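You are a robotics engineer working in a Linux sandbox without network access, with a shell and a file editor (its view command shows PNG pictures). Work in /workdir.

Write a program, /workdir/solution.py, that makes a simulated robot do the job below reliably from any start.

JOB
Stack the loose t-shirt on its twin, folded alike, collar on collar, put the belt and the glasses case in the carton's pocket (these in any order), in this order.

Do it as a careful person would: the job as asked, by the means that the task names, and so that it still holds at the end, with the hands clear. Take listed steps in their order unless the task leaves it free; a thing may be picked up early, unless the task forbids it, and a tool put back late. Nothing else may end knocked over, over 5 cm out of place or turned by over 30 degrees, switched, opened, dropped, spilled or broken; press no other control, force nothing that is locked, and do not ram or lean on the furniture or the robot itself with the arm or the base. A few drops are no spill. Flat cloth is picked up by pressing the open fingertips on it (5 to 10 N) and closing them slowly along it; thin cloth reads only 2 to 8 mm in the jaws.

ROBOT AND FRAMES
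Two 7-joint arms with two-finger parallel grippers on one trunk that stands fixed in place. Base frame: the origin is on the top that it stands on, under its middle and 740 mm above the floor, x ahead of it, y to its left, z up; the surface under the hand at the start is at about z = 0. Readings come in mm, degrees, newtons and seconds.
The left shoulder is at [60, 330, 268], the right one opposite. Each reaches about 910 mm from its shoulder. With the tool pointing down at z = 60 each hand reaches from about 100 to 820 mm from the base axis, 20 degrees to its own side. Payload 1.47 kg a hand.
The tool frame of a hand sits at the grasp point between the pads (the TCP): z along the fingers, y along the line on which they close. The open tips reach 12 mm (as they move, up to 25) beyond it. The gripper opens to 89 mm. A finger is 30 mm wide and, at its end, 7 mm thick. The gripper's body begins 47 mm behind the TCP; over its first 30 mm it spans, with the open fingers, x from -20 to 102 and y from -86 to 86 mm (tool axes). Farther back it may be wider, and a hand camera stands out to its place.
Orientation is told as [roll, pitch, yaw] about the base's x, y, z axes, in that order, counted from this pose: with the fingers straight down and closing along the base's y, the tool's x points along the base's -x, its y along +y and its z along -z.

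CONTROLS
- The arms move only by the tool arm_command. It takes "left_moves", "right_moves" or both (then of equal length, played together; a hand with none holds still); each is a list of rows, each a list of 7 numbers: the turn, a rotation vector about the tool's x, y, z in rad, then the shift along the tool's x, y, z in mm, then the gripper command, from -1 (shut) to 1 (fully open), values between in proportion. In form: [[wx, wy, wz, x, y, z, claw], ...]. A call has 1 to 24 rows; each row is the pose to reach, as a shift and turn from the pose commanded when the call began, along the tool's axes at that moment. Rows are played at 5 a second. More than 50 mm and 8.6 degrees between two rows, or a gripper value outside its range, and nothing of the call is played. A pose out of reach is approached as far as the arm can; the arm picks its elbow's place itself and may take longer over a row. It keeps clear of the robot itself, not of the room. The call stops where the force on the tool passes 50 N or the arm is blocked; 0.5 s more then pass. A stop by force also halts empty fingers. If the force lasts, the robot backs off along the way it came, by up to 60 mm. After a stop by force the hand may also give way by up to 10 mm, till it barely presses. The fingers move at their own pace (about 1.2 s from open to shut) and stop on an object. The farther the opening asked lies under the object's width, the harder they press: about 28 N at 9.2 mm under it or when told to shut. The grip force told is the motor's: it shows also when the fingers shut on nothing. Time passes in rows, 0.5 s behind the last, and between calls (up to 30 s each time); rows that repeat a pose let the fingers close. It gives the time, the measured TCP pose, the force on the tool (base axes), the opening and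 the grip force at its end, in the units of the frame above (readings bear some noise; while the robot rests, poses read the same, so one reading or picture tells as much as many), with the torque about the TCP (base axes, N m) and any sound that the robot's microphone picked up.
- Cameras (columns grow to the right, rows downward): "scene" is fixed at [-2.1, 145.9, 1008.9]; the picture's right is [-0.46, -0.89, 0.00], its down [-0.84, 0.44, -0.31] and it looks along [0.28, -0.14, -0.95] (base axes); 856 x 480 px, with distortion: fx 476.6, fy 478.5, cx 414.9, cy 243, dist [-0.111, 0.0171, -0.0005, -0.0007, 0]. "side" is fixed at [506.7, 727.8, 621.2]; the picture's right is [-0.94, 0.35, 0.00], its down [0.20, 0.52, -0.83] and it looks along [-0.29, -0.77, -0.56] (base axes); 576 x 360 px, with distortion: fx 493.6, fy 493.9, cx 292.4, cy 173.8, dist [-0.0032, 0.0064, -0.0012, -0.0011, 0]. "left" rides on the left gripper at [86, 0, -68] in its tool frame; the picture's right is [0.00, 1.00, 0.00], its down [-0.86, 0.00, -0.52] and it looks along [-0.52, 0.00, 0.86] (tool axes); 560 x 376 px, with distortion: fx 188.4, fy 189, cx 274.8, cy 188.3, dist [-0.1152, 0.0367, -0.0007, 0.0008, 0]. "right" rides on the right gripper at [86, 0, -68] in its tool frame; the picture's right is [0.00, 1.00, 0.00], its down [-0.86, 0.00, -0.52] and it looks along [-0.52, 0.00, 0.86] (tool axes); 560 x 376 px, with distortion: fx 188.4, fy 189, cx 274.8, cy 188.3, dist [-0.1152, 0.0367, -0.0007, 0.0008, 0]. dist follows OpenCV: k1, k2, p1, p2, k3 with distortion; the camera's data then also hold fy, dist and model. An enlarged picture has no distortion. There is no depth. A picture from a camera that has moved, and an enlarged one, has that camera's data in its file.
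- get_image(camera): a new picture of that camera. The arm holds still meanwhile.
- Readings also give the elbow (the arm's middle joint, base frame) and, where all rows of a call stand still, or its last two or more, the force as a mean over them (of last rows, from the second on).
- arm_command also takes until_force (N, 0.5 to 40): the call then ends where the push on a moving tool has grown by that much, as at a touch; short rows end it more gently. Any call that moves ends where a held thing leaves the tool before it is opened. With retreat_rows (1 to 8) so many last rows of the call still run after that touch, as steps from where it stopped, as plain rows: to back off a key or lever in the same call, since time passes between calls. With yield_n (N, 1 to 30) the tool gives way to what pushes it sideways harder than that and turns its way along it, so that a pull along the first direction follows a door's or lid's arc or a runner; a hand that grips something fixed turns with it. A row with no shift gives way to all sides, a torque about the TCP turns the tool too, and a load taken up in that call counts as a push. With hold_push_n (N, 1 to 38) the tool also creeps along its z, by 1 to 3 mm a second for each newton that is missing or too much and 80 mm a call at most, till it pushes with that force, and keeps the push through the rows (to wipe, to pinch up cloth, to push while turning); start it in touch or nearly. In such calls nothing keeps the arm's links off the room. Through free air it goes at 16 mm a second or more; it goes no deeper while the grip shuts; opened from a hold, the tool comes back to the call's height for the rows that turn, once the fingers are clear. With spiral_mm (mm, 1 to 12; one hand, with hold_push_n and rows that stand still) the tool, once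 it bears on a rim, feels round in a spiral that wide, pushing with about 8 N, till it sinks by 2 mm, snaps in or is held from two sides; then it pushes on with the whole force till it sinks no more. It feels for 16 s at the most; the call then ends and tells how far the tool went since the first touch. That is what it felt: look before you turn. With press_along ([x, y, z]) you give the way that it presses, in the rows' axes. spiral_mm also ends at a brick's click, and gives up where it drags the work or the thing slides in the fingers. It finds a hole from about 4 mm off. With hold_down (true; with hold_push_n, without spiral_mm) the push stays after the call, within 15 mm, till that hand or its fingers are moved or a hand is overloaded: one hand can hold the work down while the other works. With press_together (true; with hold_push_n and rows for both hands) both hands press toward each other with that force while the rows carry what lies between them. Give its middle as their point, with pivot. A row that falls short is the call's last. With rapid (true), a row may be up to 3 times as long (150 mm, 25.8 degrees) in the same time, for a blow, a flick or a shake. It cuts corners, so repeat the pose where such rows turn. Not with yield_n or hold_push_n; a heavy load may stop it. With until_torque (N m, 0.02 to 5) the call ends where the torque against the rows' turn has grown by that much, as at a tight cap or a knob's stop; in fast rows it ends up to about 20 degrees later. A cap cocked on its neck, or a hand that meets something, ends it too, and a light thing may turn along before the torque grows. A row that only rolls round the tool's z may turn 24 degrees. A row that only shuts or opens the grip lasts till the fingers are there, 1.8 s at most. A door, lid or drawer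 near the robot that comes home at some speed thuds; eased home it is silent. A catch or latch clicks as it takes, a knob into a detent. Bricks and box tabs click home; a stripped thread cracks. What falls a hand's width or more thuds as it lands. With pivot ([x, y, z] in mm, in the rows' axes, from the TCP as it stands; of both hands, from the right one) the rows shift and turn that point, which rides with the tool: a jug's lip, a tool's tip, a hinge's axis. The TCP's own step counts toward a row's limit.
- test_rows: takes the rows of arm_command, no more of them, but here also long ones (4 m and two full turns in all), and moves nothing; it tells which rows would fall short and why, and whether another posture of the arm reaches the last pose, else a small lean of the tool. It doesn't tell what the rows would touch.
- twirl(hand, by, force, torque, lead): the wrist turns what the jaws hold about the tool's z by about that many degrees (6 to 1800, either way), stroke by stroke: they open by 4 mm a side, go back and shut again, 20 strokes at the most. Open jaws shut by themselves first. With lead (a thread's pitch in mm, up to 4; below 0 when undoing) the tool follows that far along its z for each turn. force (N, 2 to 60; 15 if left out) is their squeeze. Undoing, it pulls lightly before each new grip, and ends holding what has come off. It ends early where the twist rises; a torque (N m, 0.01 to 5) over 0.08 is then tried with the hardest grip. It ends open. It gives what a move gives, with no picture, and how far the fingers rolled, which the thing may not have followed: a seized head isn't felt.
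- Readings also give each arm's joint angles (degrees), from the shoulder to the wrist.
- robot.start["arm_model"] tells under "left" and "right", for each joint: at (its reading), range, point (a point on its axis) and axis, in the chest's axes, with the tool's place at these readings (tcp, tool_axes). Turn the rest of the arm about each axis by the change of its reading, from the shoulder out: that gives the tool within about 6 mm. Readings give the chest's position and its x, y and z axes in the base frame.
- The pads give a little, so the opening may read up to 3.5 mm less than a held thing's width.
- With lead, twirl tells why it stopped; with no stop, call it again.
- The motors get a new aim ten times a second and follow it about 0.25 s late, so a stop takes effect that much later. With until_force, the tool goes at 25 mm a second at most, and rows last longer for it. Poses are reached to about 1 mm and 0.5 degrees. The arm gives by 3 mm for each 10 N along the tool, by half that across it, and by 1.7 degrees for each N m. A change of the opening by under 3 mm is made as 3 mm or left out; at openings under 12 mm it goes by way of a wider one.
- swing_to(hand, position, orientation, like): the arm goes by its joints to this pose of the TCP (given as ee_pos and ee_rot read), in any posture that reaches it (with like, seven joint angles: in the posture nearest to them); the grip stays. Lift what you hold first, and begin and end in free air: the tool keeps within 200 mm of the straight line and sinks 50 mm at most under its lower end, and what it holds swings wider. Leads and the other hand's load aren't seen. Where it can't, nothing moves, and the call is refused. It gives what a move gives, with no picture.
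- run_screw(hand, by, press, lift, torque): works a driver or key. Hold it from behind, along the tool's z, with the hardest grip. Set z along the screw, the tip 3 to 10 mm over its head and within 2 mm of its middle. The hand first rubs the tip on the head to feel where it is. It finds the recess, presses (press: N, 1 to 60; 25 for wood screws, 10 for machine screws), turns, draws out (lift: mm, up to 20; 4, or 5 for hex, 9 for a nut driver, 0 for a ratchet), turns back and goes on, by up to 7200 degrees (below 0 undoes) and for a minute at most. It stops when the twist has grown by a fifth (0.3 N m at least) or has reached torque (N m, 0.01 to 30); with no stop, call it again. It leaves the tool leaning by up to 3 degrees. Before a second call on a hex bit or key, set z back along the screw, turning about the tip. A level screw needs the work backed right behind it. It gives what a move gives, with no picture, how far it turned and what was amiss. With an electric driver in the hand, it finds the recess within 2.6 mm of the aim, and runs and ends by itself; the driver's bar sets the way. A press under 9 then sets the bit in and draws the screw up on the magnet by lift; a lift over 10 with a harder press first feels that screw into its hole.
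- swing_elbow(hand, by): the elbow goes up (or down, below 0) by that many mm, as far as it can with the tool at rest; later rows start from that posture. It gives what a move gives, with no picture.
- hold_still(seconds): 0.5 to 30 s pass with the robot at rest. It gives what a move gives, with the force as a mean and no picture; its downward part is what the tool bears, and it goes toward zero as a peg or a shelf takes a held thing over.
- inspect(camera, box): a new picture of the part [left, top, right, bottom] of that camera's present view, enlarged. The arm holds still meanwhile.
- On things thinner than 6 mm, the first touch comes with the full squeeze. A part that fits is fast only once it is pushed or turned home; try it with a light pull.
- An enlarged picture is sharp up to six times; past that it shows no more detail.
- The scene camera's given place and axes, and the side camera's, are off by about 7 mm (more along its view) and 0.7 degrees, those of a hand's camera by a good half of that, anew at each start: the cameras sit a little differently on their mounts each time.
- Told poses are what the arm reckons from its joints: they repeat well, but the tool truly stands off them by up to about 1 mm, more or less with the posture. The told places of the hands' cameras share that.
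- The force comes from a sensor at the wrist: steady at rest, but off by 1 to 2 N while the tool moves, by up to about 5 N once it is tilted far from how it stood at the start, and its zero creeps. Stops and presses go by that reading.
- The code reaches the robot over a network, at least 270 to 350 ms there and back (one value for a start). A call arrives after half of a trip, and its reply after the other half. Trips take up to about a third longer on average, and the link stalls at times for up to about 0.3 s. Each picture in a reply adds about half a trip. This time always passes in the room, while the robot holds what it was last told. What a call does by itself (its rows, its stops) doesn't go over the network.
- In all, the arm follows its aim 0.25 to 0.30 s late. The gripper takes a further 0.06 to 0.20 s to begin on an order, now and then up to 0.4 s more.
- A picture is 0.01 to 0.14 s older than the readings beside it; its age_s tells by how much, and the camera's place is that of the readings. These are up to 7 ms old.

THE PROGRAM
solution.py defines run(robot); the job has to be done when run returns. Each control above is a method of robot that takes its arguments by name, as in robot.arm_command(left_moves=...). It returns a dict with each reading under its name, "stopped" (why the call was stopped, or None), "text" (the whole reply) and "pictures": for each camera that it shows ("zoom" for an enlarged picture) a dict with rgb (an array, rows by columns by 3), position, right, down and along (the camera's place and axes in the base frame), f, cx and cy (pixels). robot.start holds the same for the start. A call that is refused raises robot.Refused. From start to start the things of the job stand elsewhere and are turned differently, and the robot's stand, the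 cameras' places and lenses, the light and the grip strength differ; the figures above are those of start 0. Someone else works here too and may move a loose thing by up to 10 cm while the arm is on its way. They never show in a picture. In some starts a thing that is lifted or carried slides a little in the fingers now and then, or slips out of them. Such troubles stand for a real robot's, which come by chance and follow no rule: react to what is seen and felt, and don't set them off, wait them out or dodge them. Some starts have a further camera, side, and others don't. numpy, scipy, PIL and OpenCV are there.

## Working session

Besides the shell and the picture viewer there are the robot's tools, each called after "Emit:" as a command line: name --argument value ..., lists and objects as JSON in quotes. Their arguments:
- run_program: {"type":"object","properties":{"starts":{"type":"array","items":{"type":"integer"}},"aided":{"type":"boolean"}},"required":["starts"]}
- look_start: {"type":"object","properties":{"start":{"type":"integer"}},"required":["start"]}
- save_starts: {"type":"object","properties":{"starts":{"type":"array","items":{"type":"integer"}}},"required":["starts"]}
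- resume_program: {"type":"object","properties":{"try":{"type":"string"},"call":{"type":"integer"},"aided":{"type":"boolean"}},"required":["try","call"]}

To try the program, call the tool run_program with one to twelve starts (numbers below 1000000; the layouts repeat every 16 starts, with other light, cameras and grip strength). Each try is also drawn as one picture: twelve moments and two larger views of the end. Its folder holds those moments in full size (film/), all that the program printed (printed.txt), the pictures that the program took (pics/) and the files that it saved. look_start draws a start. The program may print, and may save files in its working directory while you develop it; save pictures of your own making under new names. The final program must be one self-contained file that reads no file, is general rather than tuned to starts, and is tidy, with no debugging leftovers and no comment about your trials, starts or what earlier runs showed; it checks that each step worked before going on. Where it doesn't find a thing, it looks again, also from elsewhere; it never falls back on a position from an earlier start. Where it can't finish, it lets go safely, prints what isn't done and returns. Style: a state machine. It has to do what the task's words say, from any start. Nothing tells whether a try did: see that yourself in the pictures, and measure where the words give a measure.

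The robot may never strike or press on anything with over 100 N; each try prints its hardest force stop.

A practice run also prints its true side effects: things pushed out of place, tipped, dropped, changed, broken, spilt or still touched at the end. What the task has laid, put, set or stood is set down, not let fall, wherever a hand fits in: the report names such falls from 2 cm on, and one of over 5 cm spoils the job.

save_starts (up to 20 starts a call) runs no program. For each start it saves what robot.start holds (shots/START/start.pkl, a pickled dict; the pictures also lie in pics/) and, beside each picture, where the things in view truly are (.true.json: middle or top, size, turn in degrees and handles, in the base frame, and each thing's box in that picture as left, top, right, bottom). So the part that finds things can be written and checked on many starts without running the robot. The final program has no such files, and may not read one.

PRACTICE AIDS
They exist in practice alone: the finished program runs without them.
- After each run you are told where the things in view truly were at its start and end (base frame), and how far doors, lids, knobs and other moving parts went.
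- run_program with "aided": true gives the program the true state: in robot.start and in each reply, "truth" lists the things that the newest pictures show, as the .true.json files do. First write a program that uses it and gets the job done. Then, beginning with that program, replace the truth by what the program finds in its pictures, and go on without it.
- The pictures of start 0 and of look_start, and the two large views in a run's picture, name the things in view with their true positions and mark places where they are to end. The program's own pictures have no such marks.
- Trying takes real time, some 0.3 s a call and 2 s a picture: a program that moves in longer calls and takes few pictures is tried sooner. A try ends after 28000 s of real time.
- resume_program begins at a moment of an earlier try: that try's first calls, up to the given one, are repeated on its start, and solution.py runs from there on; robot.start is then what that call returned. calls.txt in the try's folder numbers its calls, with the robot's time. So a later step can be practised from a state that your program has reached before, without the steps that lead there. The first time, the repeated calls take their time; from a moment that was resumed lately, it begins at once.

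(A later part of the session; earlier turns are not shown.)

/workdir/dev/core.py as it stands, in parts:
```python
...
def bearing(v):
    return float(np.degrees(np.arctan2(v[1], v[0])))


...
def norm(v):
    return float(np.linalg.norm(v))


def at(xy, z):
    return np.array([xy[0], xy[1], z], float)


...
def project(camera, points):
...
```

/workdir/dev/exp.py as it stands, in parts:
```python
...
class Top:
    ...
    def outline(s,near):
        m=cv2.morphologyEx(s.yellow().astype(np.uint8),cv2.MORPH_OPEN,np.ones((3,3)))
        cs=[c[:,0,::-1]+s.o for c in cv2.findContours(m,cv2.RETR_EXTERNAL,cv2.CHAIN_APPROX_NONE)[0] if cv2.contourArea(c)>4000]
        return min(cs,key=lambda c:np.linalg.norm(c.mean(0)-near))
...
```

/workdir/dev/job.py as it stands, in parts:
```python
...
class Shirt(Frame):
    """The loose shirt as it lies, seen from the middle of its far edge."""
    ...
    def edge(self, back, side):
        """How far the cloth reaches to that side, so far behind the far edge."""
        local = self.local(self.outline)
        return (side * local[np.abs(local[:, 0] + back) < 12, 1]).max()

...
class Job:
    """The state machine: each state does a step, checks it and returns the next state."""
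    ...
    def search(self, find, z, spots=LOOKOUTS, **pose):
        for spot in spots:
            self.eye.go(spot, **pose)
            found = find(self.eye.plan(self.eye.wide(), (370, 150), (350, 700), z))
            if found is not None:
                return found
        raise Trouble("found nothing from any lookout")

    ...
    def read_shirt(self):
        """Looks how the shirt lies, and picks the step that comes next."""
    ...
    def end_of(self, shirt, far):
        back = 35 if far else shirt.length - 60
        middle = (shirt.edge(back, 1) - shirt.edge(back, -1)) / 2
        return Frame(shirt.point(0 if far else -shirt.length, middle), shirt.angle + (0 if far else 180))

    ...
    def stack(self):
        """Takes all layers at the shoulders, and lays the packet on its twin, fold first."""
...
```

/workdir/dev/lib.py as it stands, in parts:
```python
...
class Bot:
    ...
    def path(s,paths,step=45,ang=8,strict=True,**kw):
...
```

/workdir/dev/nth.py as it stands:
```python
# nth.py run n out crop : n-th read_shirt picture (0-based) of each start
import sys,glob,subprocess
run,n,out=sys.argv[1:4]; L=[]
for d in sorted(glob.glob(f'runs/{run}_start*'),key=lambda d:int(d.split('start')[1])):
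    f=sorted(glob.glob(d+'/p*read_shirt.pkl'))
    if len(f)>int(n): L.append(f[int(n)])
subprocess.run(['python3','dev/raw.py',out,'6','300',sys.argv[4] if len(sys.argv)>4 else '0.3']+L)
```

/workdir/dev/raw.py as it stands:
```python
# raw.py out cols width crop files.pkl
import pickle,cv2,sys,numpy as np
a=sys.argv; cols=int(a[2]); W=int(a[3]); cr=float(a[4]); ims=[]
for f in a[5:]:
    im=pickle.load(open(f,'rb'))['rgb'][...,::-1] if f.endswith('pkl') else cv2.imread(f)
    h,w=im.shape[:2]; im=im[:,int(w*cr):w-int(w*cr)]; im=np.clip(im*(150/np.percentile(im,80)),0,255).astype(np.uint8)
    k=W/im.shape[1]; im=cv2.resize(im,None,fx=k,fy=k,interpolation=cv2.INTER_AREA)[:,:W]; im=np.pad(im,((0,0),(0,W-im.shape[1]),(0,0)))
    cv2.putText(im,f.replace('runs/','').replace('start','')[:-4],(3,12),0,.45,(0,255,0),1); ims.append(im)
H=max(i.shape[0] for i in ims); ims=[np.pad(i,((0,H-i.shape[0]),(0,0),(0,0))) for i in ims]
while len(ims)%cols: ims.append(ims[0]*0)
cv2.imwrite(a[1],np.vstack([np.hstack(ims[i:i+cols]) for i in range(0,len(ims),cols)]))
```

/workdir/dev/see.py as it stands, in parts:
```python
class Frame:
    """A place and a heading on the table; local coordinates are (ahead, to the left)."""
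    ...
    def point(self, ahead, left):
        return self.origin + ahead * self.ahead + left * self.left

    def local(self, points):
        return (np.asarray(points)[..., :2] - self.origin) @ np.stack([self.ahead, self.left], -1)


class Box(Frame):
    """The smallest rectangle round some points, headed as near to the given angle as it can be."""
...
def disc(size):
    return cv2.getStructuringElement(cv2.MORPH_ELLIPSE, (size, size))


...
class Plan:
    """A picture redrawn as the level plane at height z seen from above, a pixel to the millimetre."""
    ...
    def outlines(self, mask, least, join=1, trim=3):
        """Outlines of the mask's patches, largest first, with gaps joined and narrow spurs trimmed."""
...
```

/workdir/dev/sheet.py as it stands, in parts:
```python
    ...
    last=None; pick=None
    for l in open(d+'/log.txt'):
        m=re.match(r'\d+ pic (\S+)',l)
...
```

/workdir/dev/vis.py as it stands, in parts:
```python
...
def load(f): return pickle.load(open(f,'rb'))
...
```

View /workdir/v/c.png

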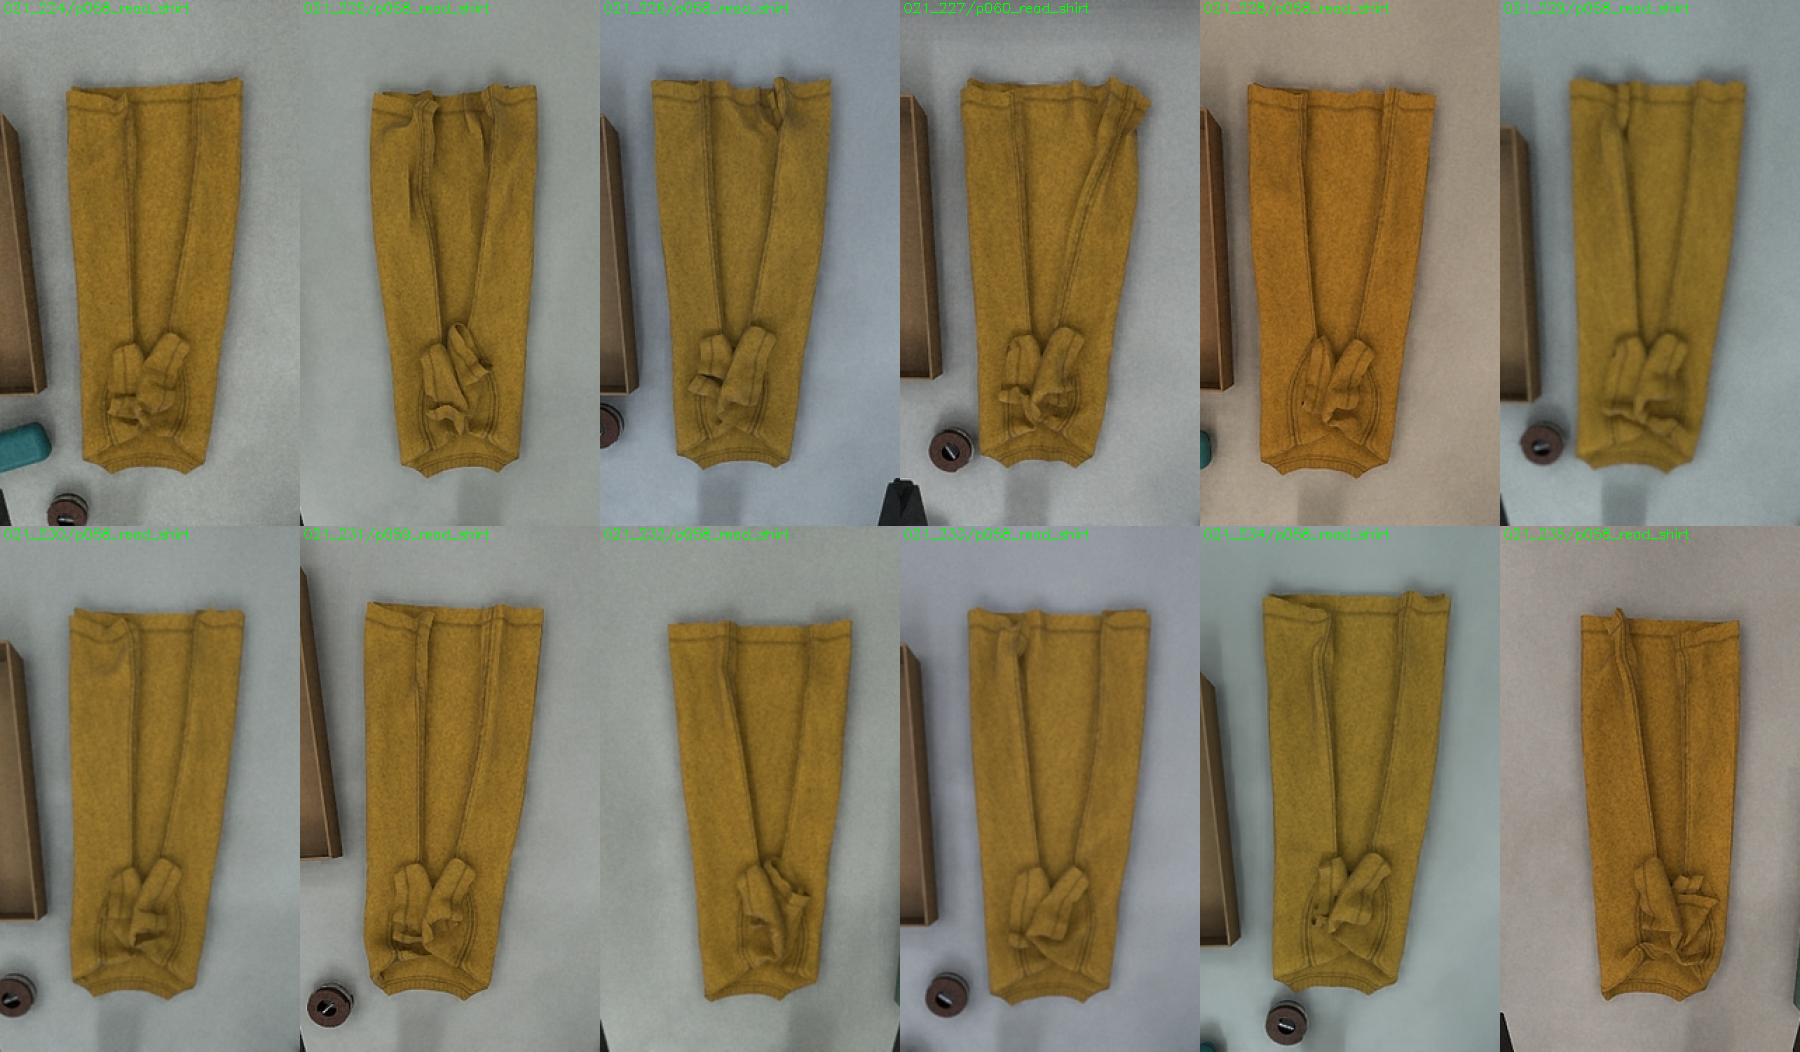

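View /workdir/v/s.png

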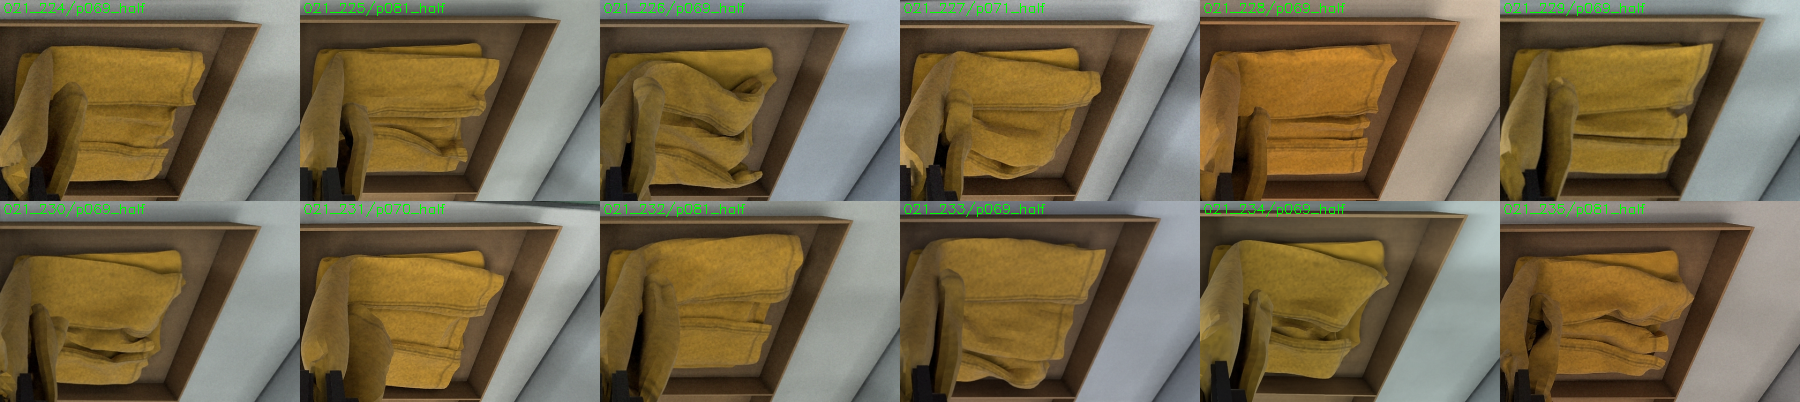

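View /workdir/v/f.png

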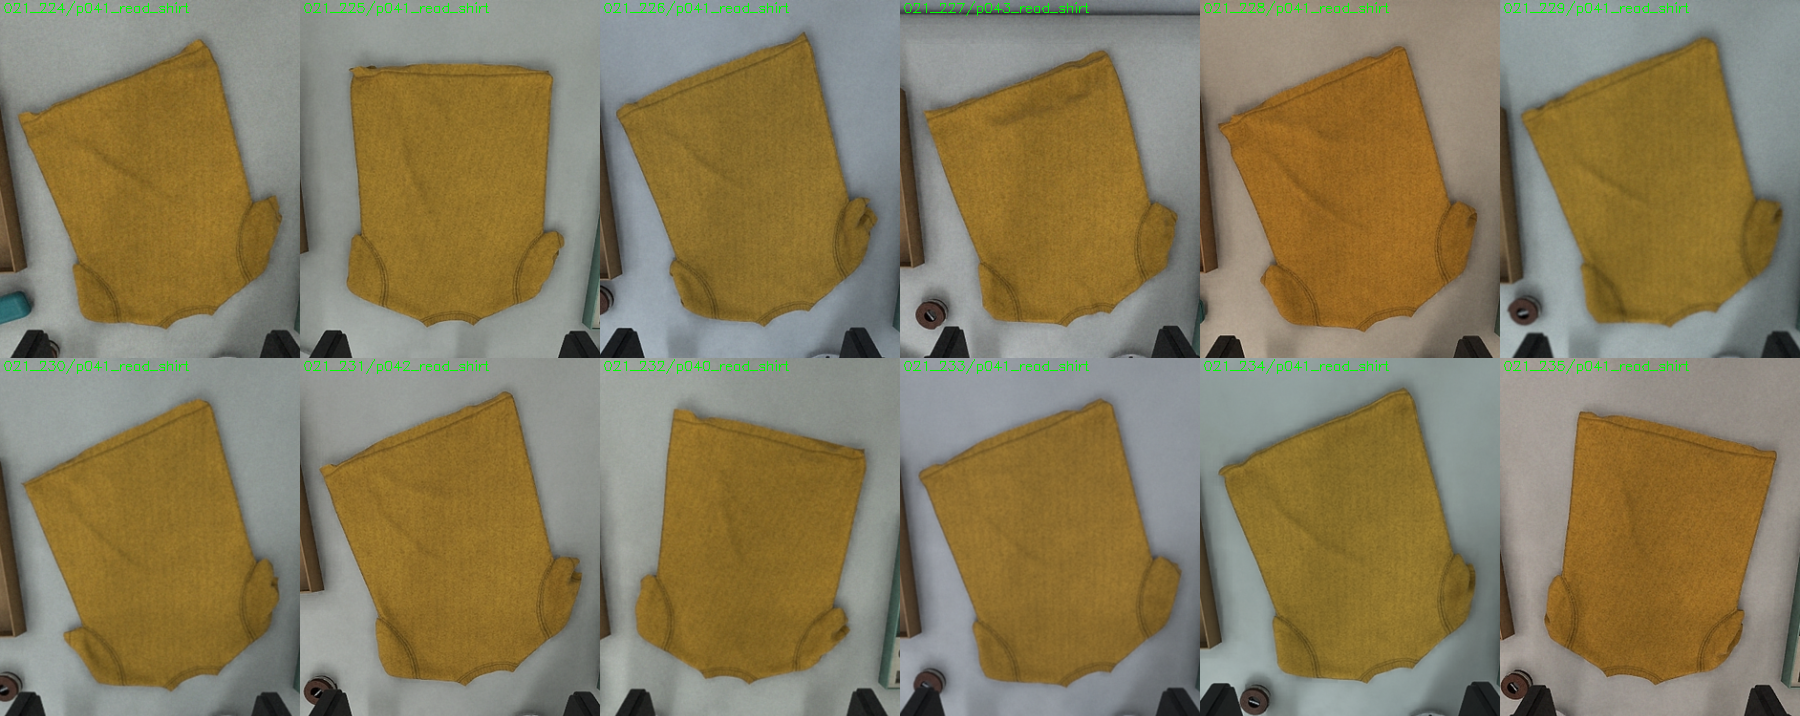

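```bash
cd /workdir
cat > dev/height.py <<'E'
import sys,glob,pickle,cv2,numpy as np
sys.path.insert(0,'/workdir'); import solution as S
run=sys.argv[1]; ims=[]
def cam(p):
    sh=S.at(S.Frame((0,0),p['yaw']).point(*p['bias'][:2]),p['bias'][2]); return dict(p,position=np.array(p['position'])-sh)
for d in sorted(glob.glob(f'runs/{run}_start*'),key=lambda d:int(d.split('start')[1])):
    try: a,b=[cam(pickle.load(open(sorted(glob.glob(d+'/p*%s.pkl'%t))[-1],'rb'))) for t in (sys.argv[2:4] or ('check_stack','side1'))]
    except IndexError: continue
    r=-np.array(a['position'])[2]/a['along'][2]; mid=np.array(a['position'])[:2]
    P=S.Plan(a,a['white'],mid,(300,300),45); o=P.outlines(P.shirt,20000)[0]; c=S.Box(o).origin
    xy=np.stack(np.meshgrid(np.arange(150,-150,-1.)+c[0],np.arange(150,-150,-1.)+c[1],indexing='ij'),-1); Z=np.arange(0,95,1.5); sc=[]
    for z in Z:
        pts=np.insert(xy.reshape(-1,2),2,z,axis=1); I=[]
        for q in(a,b):
            g=cv2.GaussianBlur(np.log(q['rgb'][...,:2].astype(np.float32).sum(-1)+5),(0,0),1 if q is b else .5)
            i=cv2.remap(g,S.project(q,pts).astype(np.float32).reshape(xy.shape),None,1); i=cv2.GaussianBlur(i,(0,0),1)-cv2.GaussianBlur(i,(0,0),4); I.append(i/np.sqrt(cv2.GaussianBlur(i*i,(0,0),4)+1e-5))
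        sc.append(cv2.GaussianBlur(I[0]*I[1],(0,0),7))
    sc=np.array(sc); H=Z[sc.argmax(0)]; ok=sc.max(0)>.2
    px=S.project(a,np.dstack([xy,H]).reshape(-1,3)).astype(np.float32).reshape(xy.shape); rgb=cv2.remap(a['rgb'],px,None,1)
    m=S.Plan(a,a['white'],c,(150,150),45).shirt[::-1,::-1][:300,:300]; m=cv2.erode(cv2.morphologyEx(m.astype(np.uint8),cv2.MORPH_CLOSE,S.disc(61)),S.disc(25))>0
    print(d[-3:],np.percentile(H[m&ok],[5,25,50,75,95,99]),(m&ok).sum()/m.sum())
    im=cv2.applyColorMap(np.clip((H-20)*255/60,0,255).astype(np.uint8),cv2.COLORMAP_JET); im[~ok]=0; ims.append(im)
while len(ims)%6: ims.append(ims[0]*0)
cv2.imwrite('v/h.png',np.vstack([np.hstack(ims[i:i+6]) for i in range(0,len(ims),6)]))
E
python3 dev/height.py 021
```

```text
224 [ 9. 42. 48. 54. 81. 93.] 0.9932740561814131
225 [13.5 43.5 49.5 54.  91.5 93. ] 0.9895454799575111
226 [ 4.5 46.5 51.  58.5 76.5 90. ] 0.9660961549890058
227 [ 7.5 31.5 51.  58.5 76.5 94.5] 0.9878415479147601
228 [10.5 43.5 48.  58.5 91.5 94.5] 0.9823744177262999
229 [18.  48.  51.  57.  88.5 94.5] 0.9954943466802686
230 [19.5 43.5 48.  54.  73.5 93. ] 0.9926076193095861
231 [12.  40.5 46.5 49.5 81.  94.5] 0.9905961073309673
232 [16.5 49.5 52.5 55.5 64.5 70.5] 0.9937658337886841
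233 [ 6.  42.  46.5 52.5 84.  94.5] 0.9826375590450658
234 [ 9.  39.  45.  52.5 93.  94.5] 0.9739098704615946
235 [ 7.5 31.5 49.5 60.  73.5 93. ] 0.9770902020458196
```

View /workdir/v/h.png

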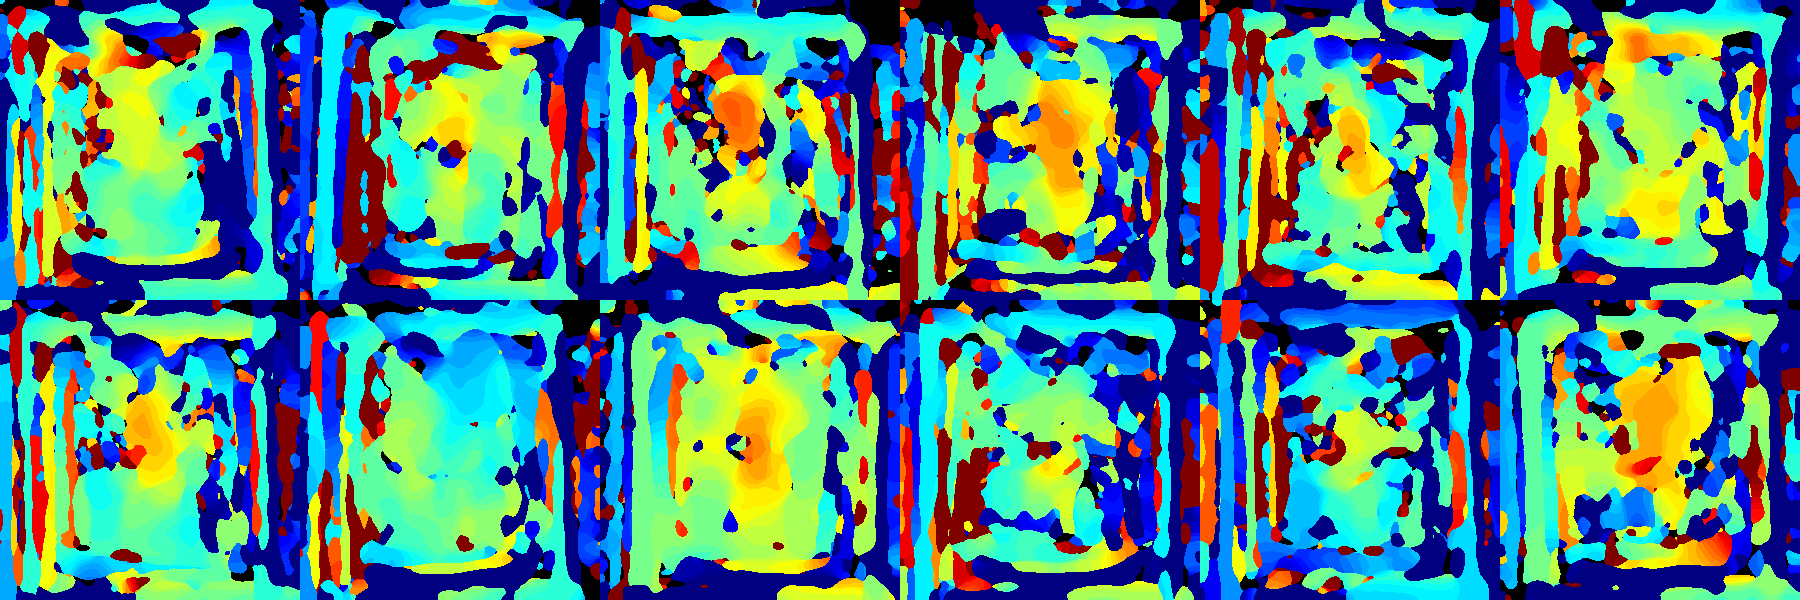

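```bash
cd /workdir && cat > dev/e12.py <<'E'
import sys,glob,pickle,cv2,numpy as np
sys.path.insert(0,'/workdir'); import solution as S
def cam(p):
    sh=S.at(S.Frame((0,0),p['yaw']).point(*p['bias'][:2]),p['bias'][2]); return dict(p,position=np.array(p['position'])-sh)
for d in sorted(glob.glob(f'runs/{sys.argv[1]}_start*')):
    f=sorted(glob.glob(d+'/p*read_shirt.pkl')); a=cam(pickle.load(open(f[4],'rb')))
    P=S.Plan(a,a['white'],(420,-40),(290,200),4); o=P.outlines(P.shirt,20000)[0]; s=S.Shirt(P,o,0)
    hem,col=S.Job.end_of(None,s,True).origin,S.Job.end_of(None,s,False).origin
    F=S.Frame(col,S.bearing(hem-col)); l=F.local(o)
    tips=[l[l[:,1]*k>0] for k in(1,-1)]; tips=[t[t[:,0]<t[:,0].min()+2.5].mean(0) for t in tips]
    w=[[int((k*l[abs(l[:,0]-b)<6,1]).max()) for k in(1,-1)] for b in(30,60,110,170,230,300,370,415)]
    print(d[-3:],np.round(tips,1).tolist(),'mid %.1f'%((tips[0][1]+tips[1][1])/2),w)
E
python3 dev/e12.py 021; python3 dev/e12.py 020
```

```text
224 [[-0.9, 47.0], [0.1, -50.0]] mid -1.5 [[84, 76], [84, 80], [84, 83], [84, 85], [85, 91], [90, 94], [90, 94], [90, 91]]
225 [[-0.8, 42.8], [5.2, -49.8]] mid -3.5 [[76, 77], [79, 78], [80, 82], [81, 83], [86, 86], [91, 86], [89, 88], [85, 86]]
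226 [[-2.1, 41.4], [2.1, -53.0]] mid -5.8 [[77, 72], [79, 75], [80, 78], [80, 83], [83, 89], [89, 93], [92, 93], [92, 93]]
227 [[-3.1, 45.9], [0.7, -45.0]] mid 0.5 [[82, 69], [82, 76], [82, 79], [83, 81], [86, 87], [90, 94], [92, 91], [95, 100]]
228 [[-0.5, 58.0], [-0.4, -40.7]] mid 8.6 [[87, 82], [86, 84], [86, 85], [85, 88], [88, 92], [94, 96], [95, 97], [95, 97]]
229 [[1.3, 57.0], [0.2, -35.7]] mid 10.6 [[82, 70], [81, 75], [80, 79], [80, 83], [83, 88], [85, 90], [87, 90], [88, 89]]
230 [[-0.8, 52.3], [0.6, -42.3]] mid 5.0 [[84, 76], [86, 80], [84, 82], [83, 85], [84, 89], [87, 91], [88, 91], [88, 90]]
231 [[0.2, 51.5], [0.1, -46.3]] mid 2.6 [[77, 78], [84, 80], [85, 81], [83, 85], [85, 92], [86, 93], [89, 93], [89, 92]]
232 [[-0.6, 65.5], [0.7, -26.5]] mid 19.5 [[74, 76], [76, 77], [77, 80], [80, 82], [85, 89], [89, 93], [93, 94], [96, 95]]
233 [[-2.0, 50.0], [3.7, -42.4]] mid 3.8 [[79, 75], [80, 78], [82, 79], [84, 84], [88, 89], [91, 93], [92, 93], [91, 92]]
234 [[-1.7, 56.0], [0.8, -38.5]] mid 8.7 [[85, 74], [85, 78], [83, 82], [82, 86], [83, 93], [87, 96], [89, 95], [91, 94]]
235 [[1.7, 71.5], [-1.1, -26.0]] mid 22.8 [[78, 68], [80, 79], [81, 83], [83, 85], [85, 86], [87, 87], [86, 86], [83, 82]]
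208 [[-0.2, 54.2], [-0.3, -41.4]] mid 6.4 [[89, 76], [88, 83], [88, 85], [87, 88], [88, 91], [90, 92], [90, 92], [89, 90]]
209 [[0.3, 59.5], [0.3, -29.5]] mid 15.0 [[80, 83], [85, 88], [86, 88], [87, 88], [91, 90], [93, 91], [92, 90], [92, 89]]
211 [[-0.5, 52.0], [2.9, -43.6]] mid 4.2 [[78, 78], [78, 79], [79, 82], [79, 84], [83, 91], [86, 94], [88, 92], [91, 91]]
213 [[-1.3, 42.3], [2.7, -55.6]] mid -6.6 [[87, 79], [87, 85], [84, 88], [81, 91], [82, 92], [83, 89], [82, 82], [77, 77]]
215 [[1.8, 58.1], [-0.2, -36.0]] mid 11.0 [[85, 80], [85, 82], [87, 83], [87, 85], [89, 90], [93, 92], [94, 95], [96, 96]]
216 [[0.8, 67.5], [-0.6, -22.6]] mid 22.4 [[78, 81], [79, 83], [80, 82], [83, 82], [86, 84], [88, 85], [88, 86], [89, 86]]
218 [[-2.1, 41.8], [3.3, -51.4]] mid -4.8 [[85, 79], [88, 85], [86, 87], [85, 89], [87, 94], [89, 94], [84, 93], [91, 92]]
219 [[3.3, 60.6], [-1.1, -32.1]] mid 14.2 [[82, 78], [82, 82], [83, 85], [82, 91], [84, 94], [83, 96], [81, 91], [84, 75]]
220 [[-2.4, 50.2], [0.8, -44.8]] mid 2.7 [[85, 80], [87, 82], [85, 85], [84, 88], [86, 93], [90, 96], [91, 96], [93, 94]]
221 [[-1.8, 41.7], [2.9, -53.2]] mid -5.7 [[86, 80], [86, 83], [83, 85], [82, 90], [83, 94], [86, 96], [86, 92], [87, 88]]
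222 [[-2.7, 46.9], [2.7, -47.4]] mid -0.2 [[85, 77], [87, 82], [88, 85], [87, 88], [88, 92], [89, 94], [85, 93], [88, 87]]
223 [[-2.3, 50.4], [1.1, -44.5]] mid 2.9 [[87, 75], [88, 81], [85, 84], [83, 88], [81, 93], [84, 95], [86, 93], [87, 87]]
```

```bash
cd /workdir && cat > dev/e13.py <<'E'
import sys,glob,pickle,cv2,re,numpy as np
sys.path.insert(0,'/workdir'); import solution as S
def cam(p):
    sh=S.at(S.Frame((0,0),p['yaw']).point(*p['bias'][:2]),p['bias'][2]); return dict(p,position=np.array(p['position'])-sh)
def neck(s):
    l=s.local(s.outline); h=cv2.convexHull(l.astype(np.float32),returnPoints=False)
    best=None
    for i,j,k,dep in cv2.convexityDefects(np.round(l*10).astype(np.int32),np.sort(h.ravel())[:,None])[:,0]:
        if 70<S.norm(l[i]-l[j])<125 and max(l[i,0],l[j,0])<35-s.length and (best is None or dep>best[0]): best=dep,i,j
    return None if best is None else (s.outline[best[1]]+s.outline[best[2]])/2, best and S.norm(l[best[1]]-l[best[2]])
for d in sorted(glob.glob(f'runs/{sys.argv[1]}_start*')):
    f=sorted(glob.glob(d+'/p*read_shirt.pkl')); L=open(d+'/log.txt').read(); room=re.search(r'room (.*) bias',L)[1].split(); side=int(room[4]); line=float(room[5]); out=[]
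    for n in(2,3):
        a=cam(pickle.load(open(f[n],'rb')))
        P=S.Plan(a,a['white'],(420,float(room[3])),(290,320),4); o=[o for o in P.outlines(P.shirt,60000)][0]; s=S.Shirt(P,o,0)
        nk,w=neck(s)
        if nk is None: out.append('none'); continue
        if n==2: out+=['neck',s.local(nk)[1].round(),'w',round(w),'sleeves',[int(s.edge(s.length-92,k)) for k in(side,-side)]]
        else:
            mid=s.point(-40,-side*(s.edge(40,-side)-159)); F=S.Frame(mid,S.bearing(mid-nk)); l=F.local(o)
            out+=['| lag hem,neck',(side*(line-np.array([mid[1],nk[1]]))).round().tolist(),'ang',round(F.angle-s.angle,1),'crease',[int((side*l[abs(l[:,0]+b)<6,1]).max()) for b in(-20,100,200,300,345)]]
    print(d[-3:],side,*out)
E
python3 dev/e13.py 021; python3 dev/e13.py 020
```

```text
224 1 neck 5.0 w 91 sleeves [196, 187] | lag hem,neck [6.0, 27.0] ang 2.2 crease [81, 89, 86, 83, 81]
225 -1 neck 3.0 w 90 sleeves [181, 197] | lag hem,neck [16.0, 8.0] ang 1.1 crease [90, 89, 84, 78, 74]
226 1 neck -2.0 w 90 sleeves [182, 186] | lag hem,neck [7.0, 20.0] ang 1.9 crease [92, 92, 86, 85, 84]
227 1 neck -5.0 w 89 sleeves [184, 190] none
228 1 neck 5.0 w 96 sleeves [197, 184] | lag hem,neck [12.0, 17.0] ang 0.7 crease [91, 91, 82, 79, 79]
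229 1 neck -1.0 w 90 sleeves [186, 189] | lag hem,neck [6.0, 26.0] ang 2.9 crease [67, 75, 74, 70, 70]
230 1 neck 9.0 w 94 sleeves [190, 185] | lag hem,neck [3.0, 20.0] ang 1.3 crease [79, 84, 81, 79, 79]
231 1 neck 1.0 w 96 sleeves [187, 189] | lag hem,neck [11.0, 22.0] ang 1.7 crease [81, 87, 85, 82, 77]
232 -1 neck 6.0 w 86 sleeves [181, 194] | lag hem,neck [26.0, 30.0] ang -0.6 crease [107, 107, 100, 94, 93]
233 1 neck -14.0 w 91 sleeves [179, 194] | lag hem,neck [11.0, 13.0] ang 0.3 crease [75, 82, 80, 77, 75]
234 1 neck 9.0 w 91 sleeves [200, 181] | lag hem,neck [4.0, 22.0] ang 2.1 crease [80, 81, 77, 77, 77]
235 -1 neck 13.0 w 97 sleeves [176, 191] | lag hem,neck [14.0, 34.0] ang -3.0 crease [88, 97, 100, 100, 93]
208 1 neck 6.0 w 91 sleeves [198, 189] | lag hem,neck [7.0, 18.0] ang 0.6 crease [89, 89, 83, 81, 81]
209 -1 neck 9.0 w 93 sleeves [187, 190] | lag hem,neck [9.0, 18.0] ang -1.3 crease [92, 99, 99, 102, 98]
211 1 neck 13.0 w 89 sleeves [191, 175] | lag hem,neck [4.0, 11.0] ang 1.0 crease [92, 86, 79, 77, 76]
213 1 neck -11.0 w 92 sleeves [187, 188] | lag hem,neck [3.0, 27.0] ang 2.6 crease [77, 86, 86, 91, 91]
215 1 neck 3.0 w 94 sleeves [191, 186] | lag hem,neck [18.0, 17.0] ang -0.1 crease [96, 92, 86, 79, 75]
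216 -1 neck 22.0 w 88 sleeves [185, 200] | lag hem,neck [14.0, 40.0] ang -3.9 crease [88, 95, 97, 100, 101]
218 1 neck -7.0 w 93 sleeves [178, 200] | lag hem,neck [9.0, 23.0] ang 0.5 crease [87, 89, 89, 90, 89]
219 -1 neck 12.0 w 91 sleeves [184, 197] | lag hem,neck [19.0, 26.0] ang -1.6 crease [64, 92, 94, 91, 89]
220 1 neck -10.0 w 91 sleeves [177, 187] | lag hem,neck [8.0, 16.0] ang 1.2 crease [86, 87, 83, 81, 80]
221 1 neck 3.0 w 91 sleeves [195, 185] | lag hem,neck [6.0, 26.0] ang 1.8 crease [87, 90, 88, 90, 91]
222 1 neck -3.0 w 91 sleeves [187, 196] | lag hem,neck [9.0, 18.0] ang 1.4 crease [84, 88, 87, 85, 83]
223 1 neck 3.0 w 89 sleeves [194, 182] | lag hem,neck [8.0, 20.0] ang 0.7 crease [81, 83, 82, 83, 84]
```

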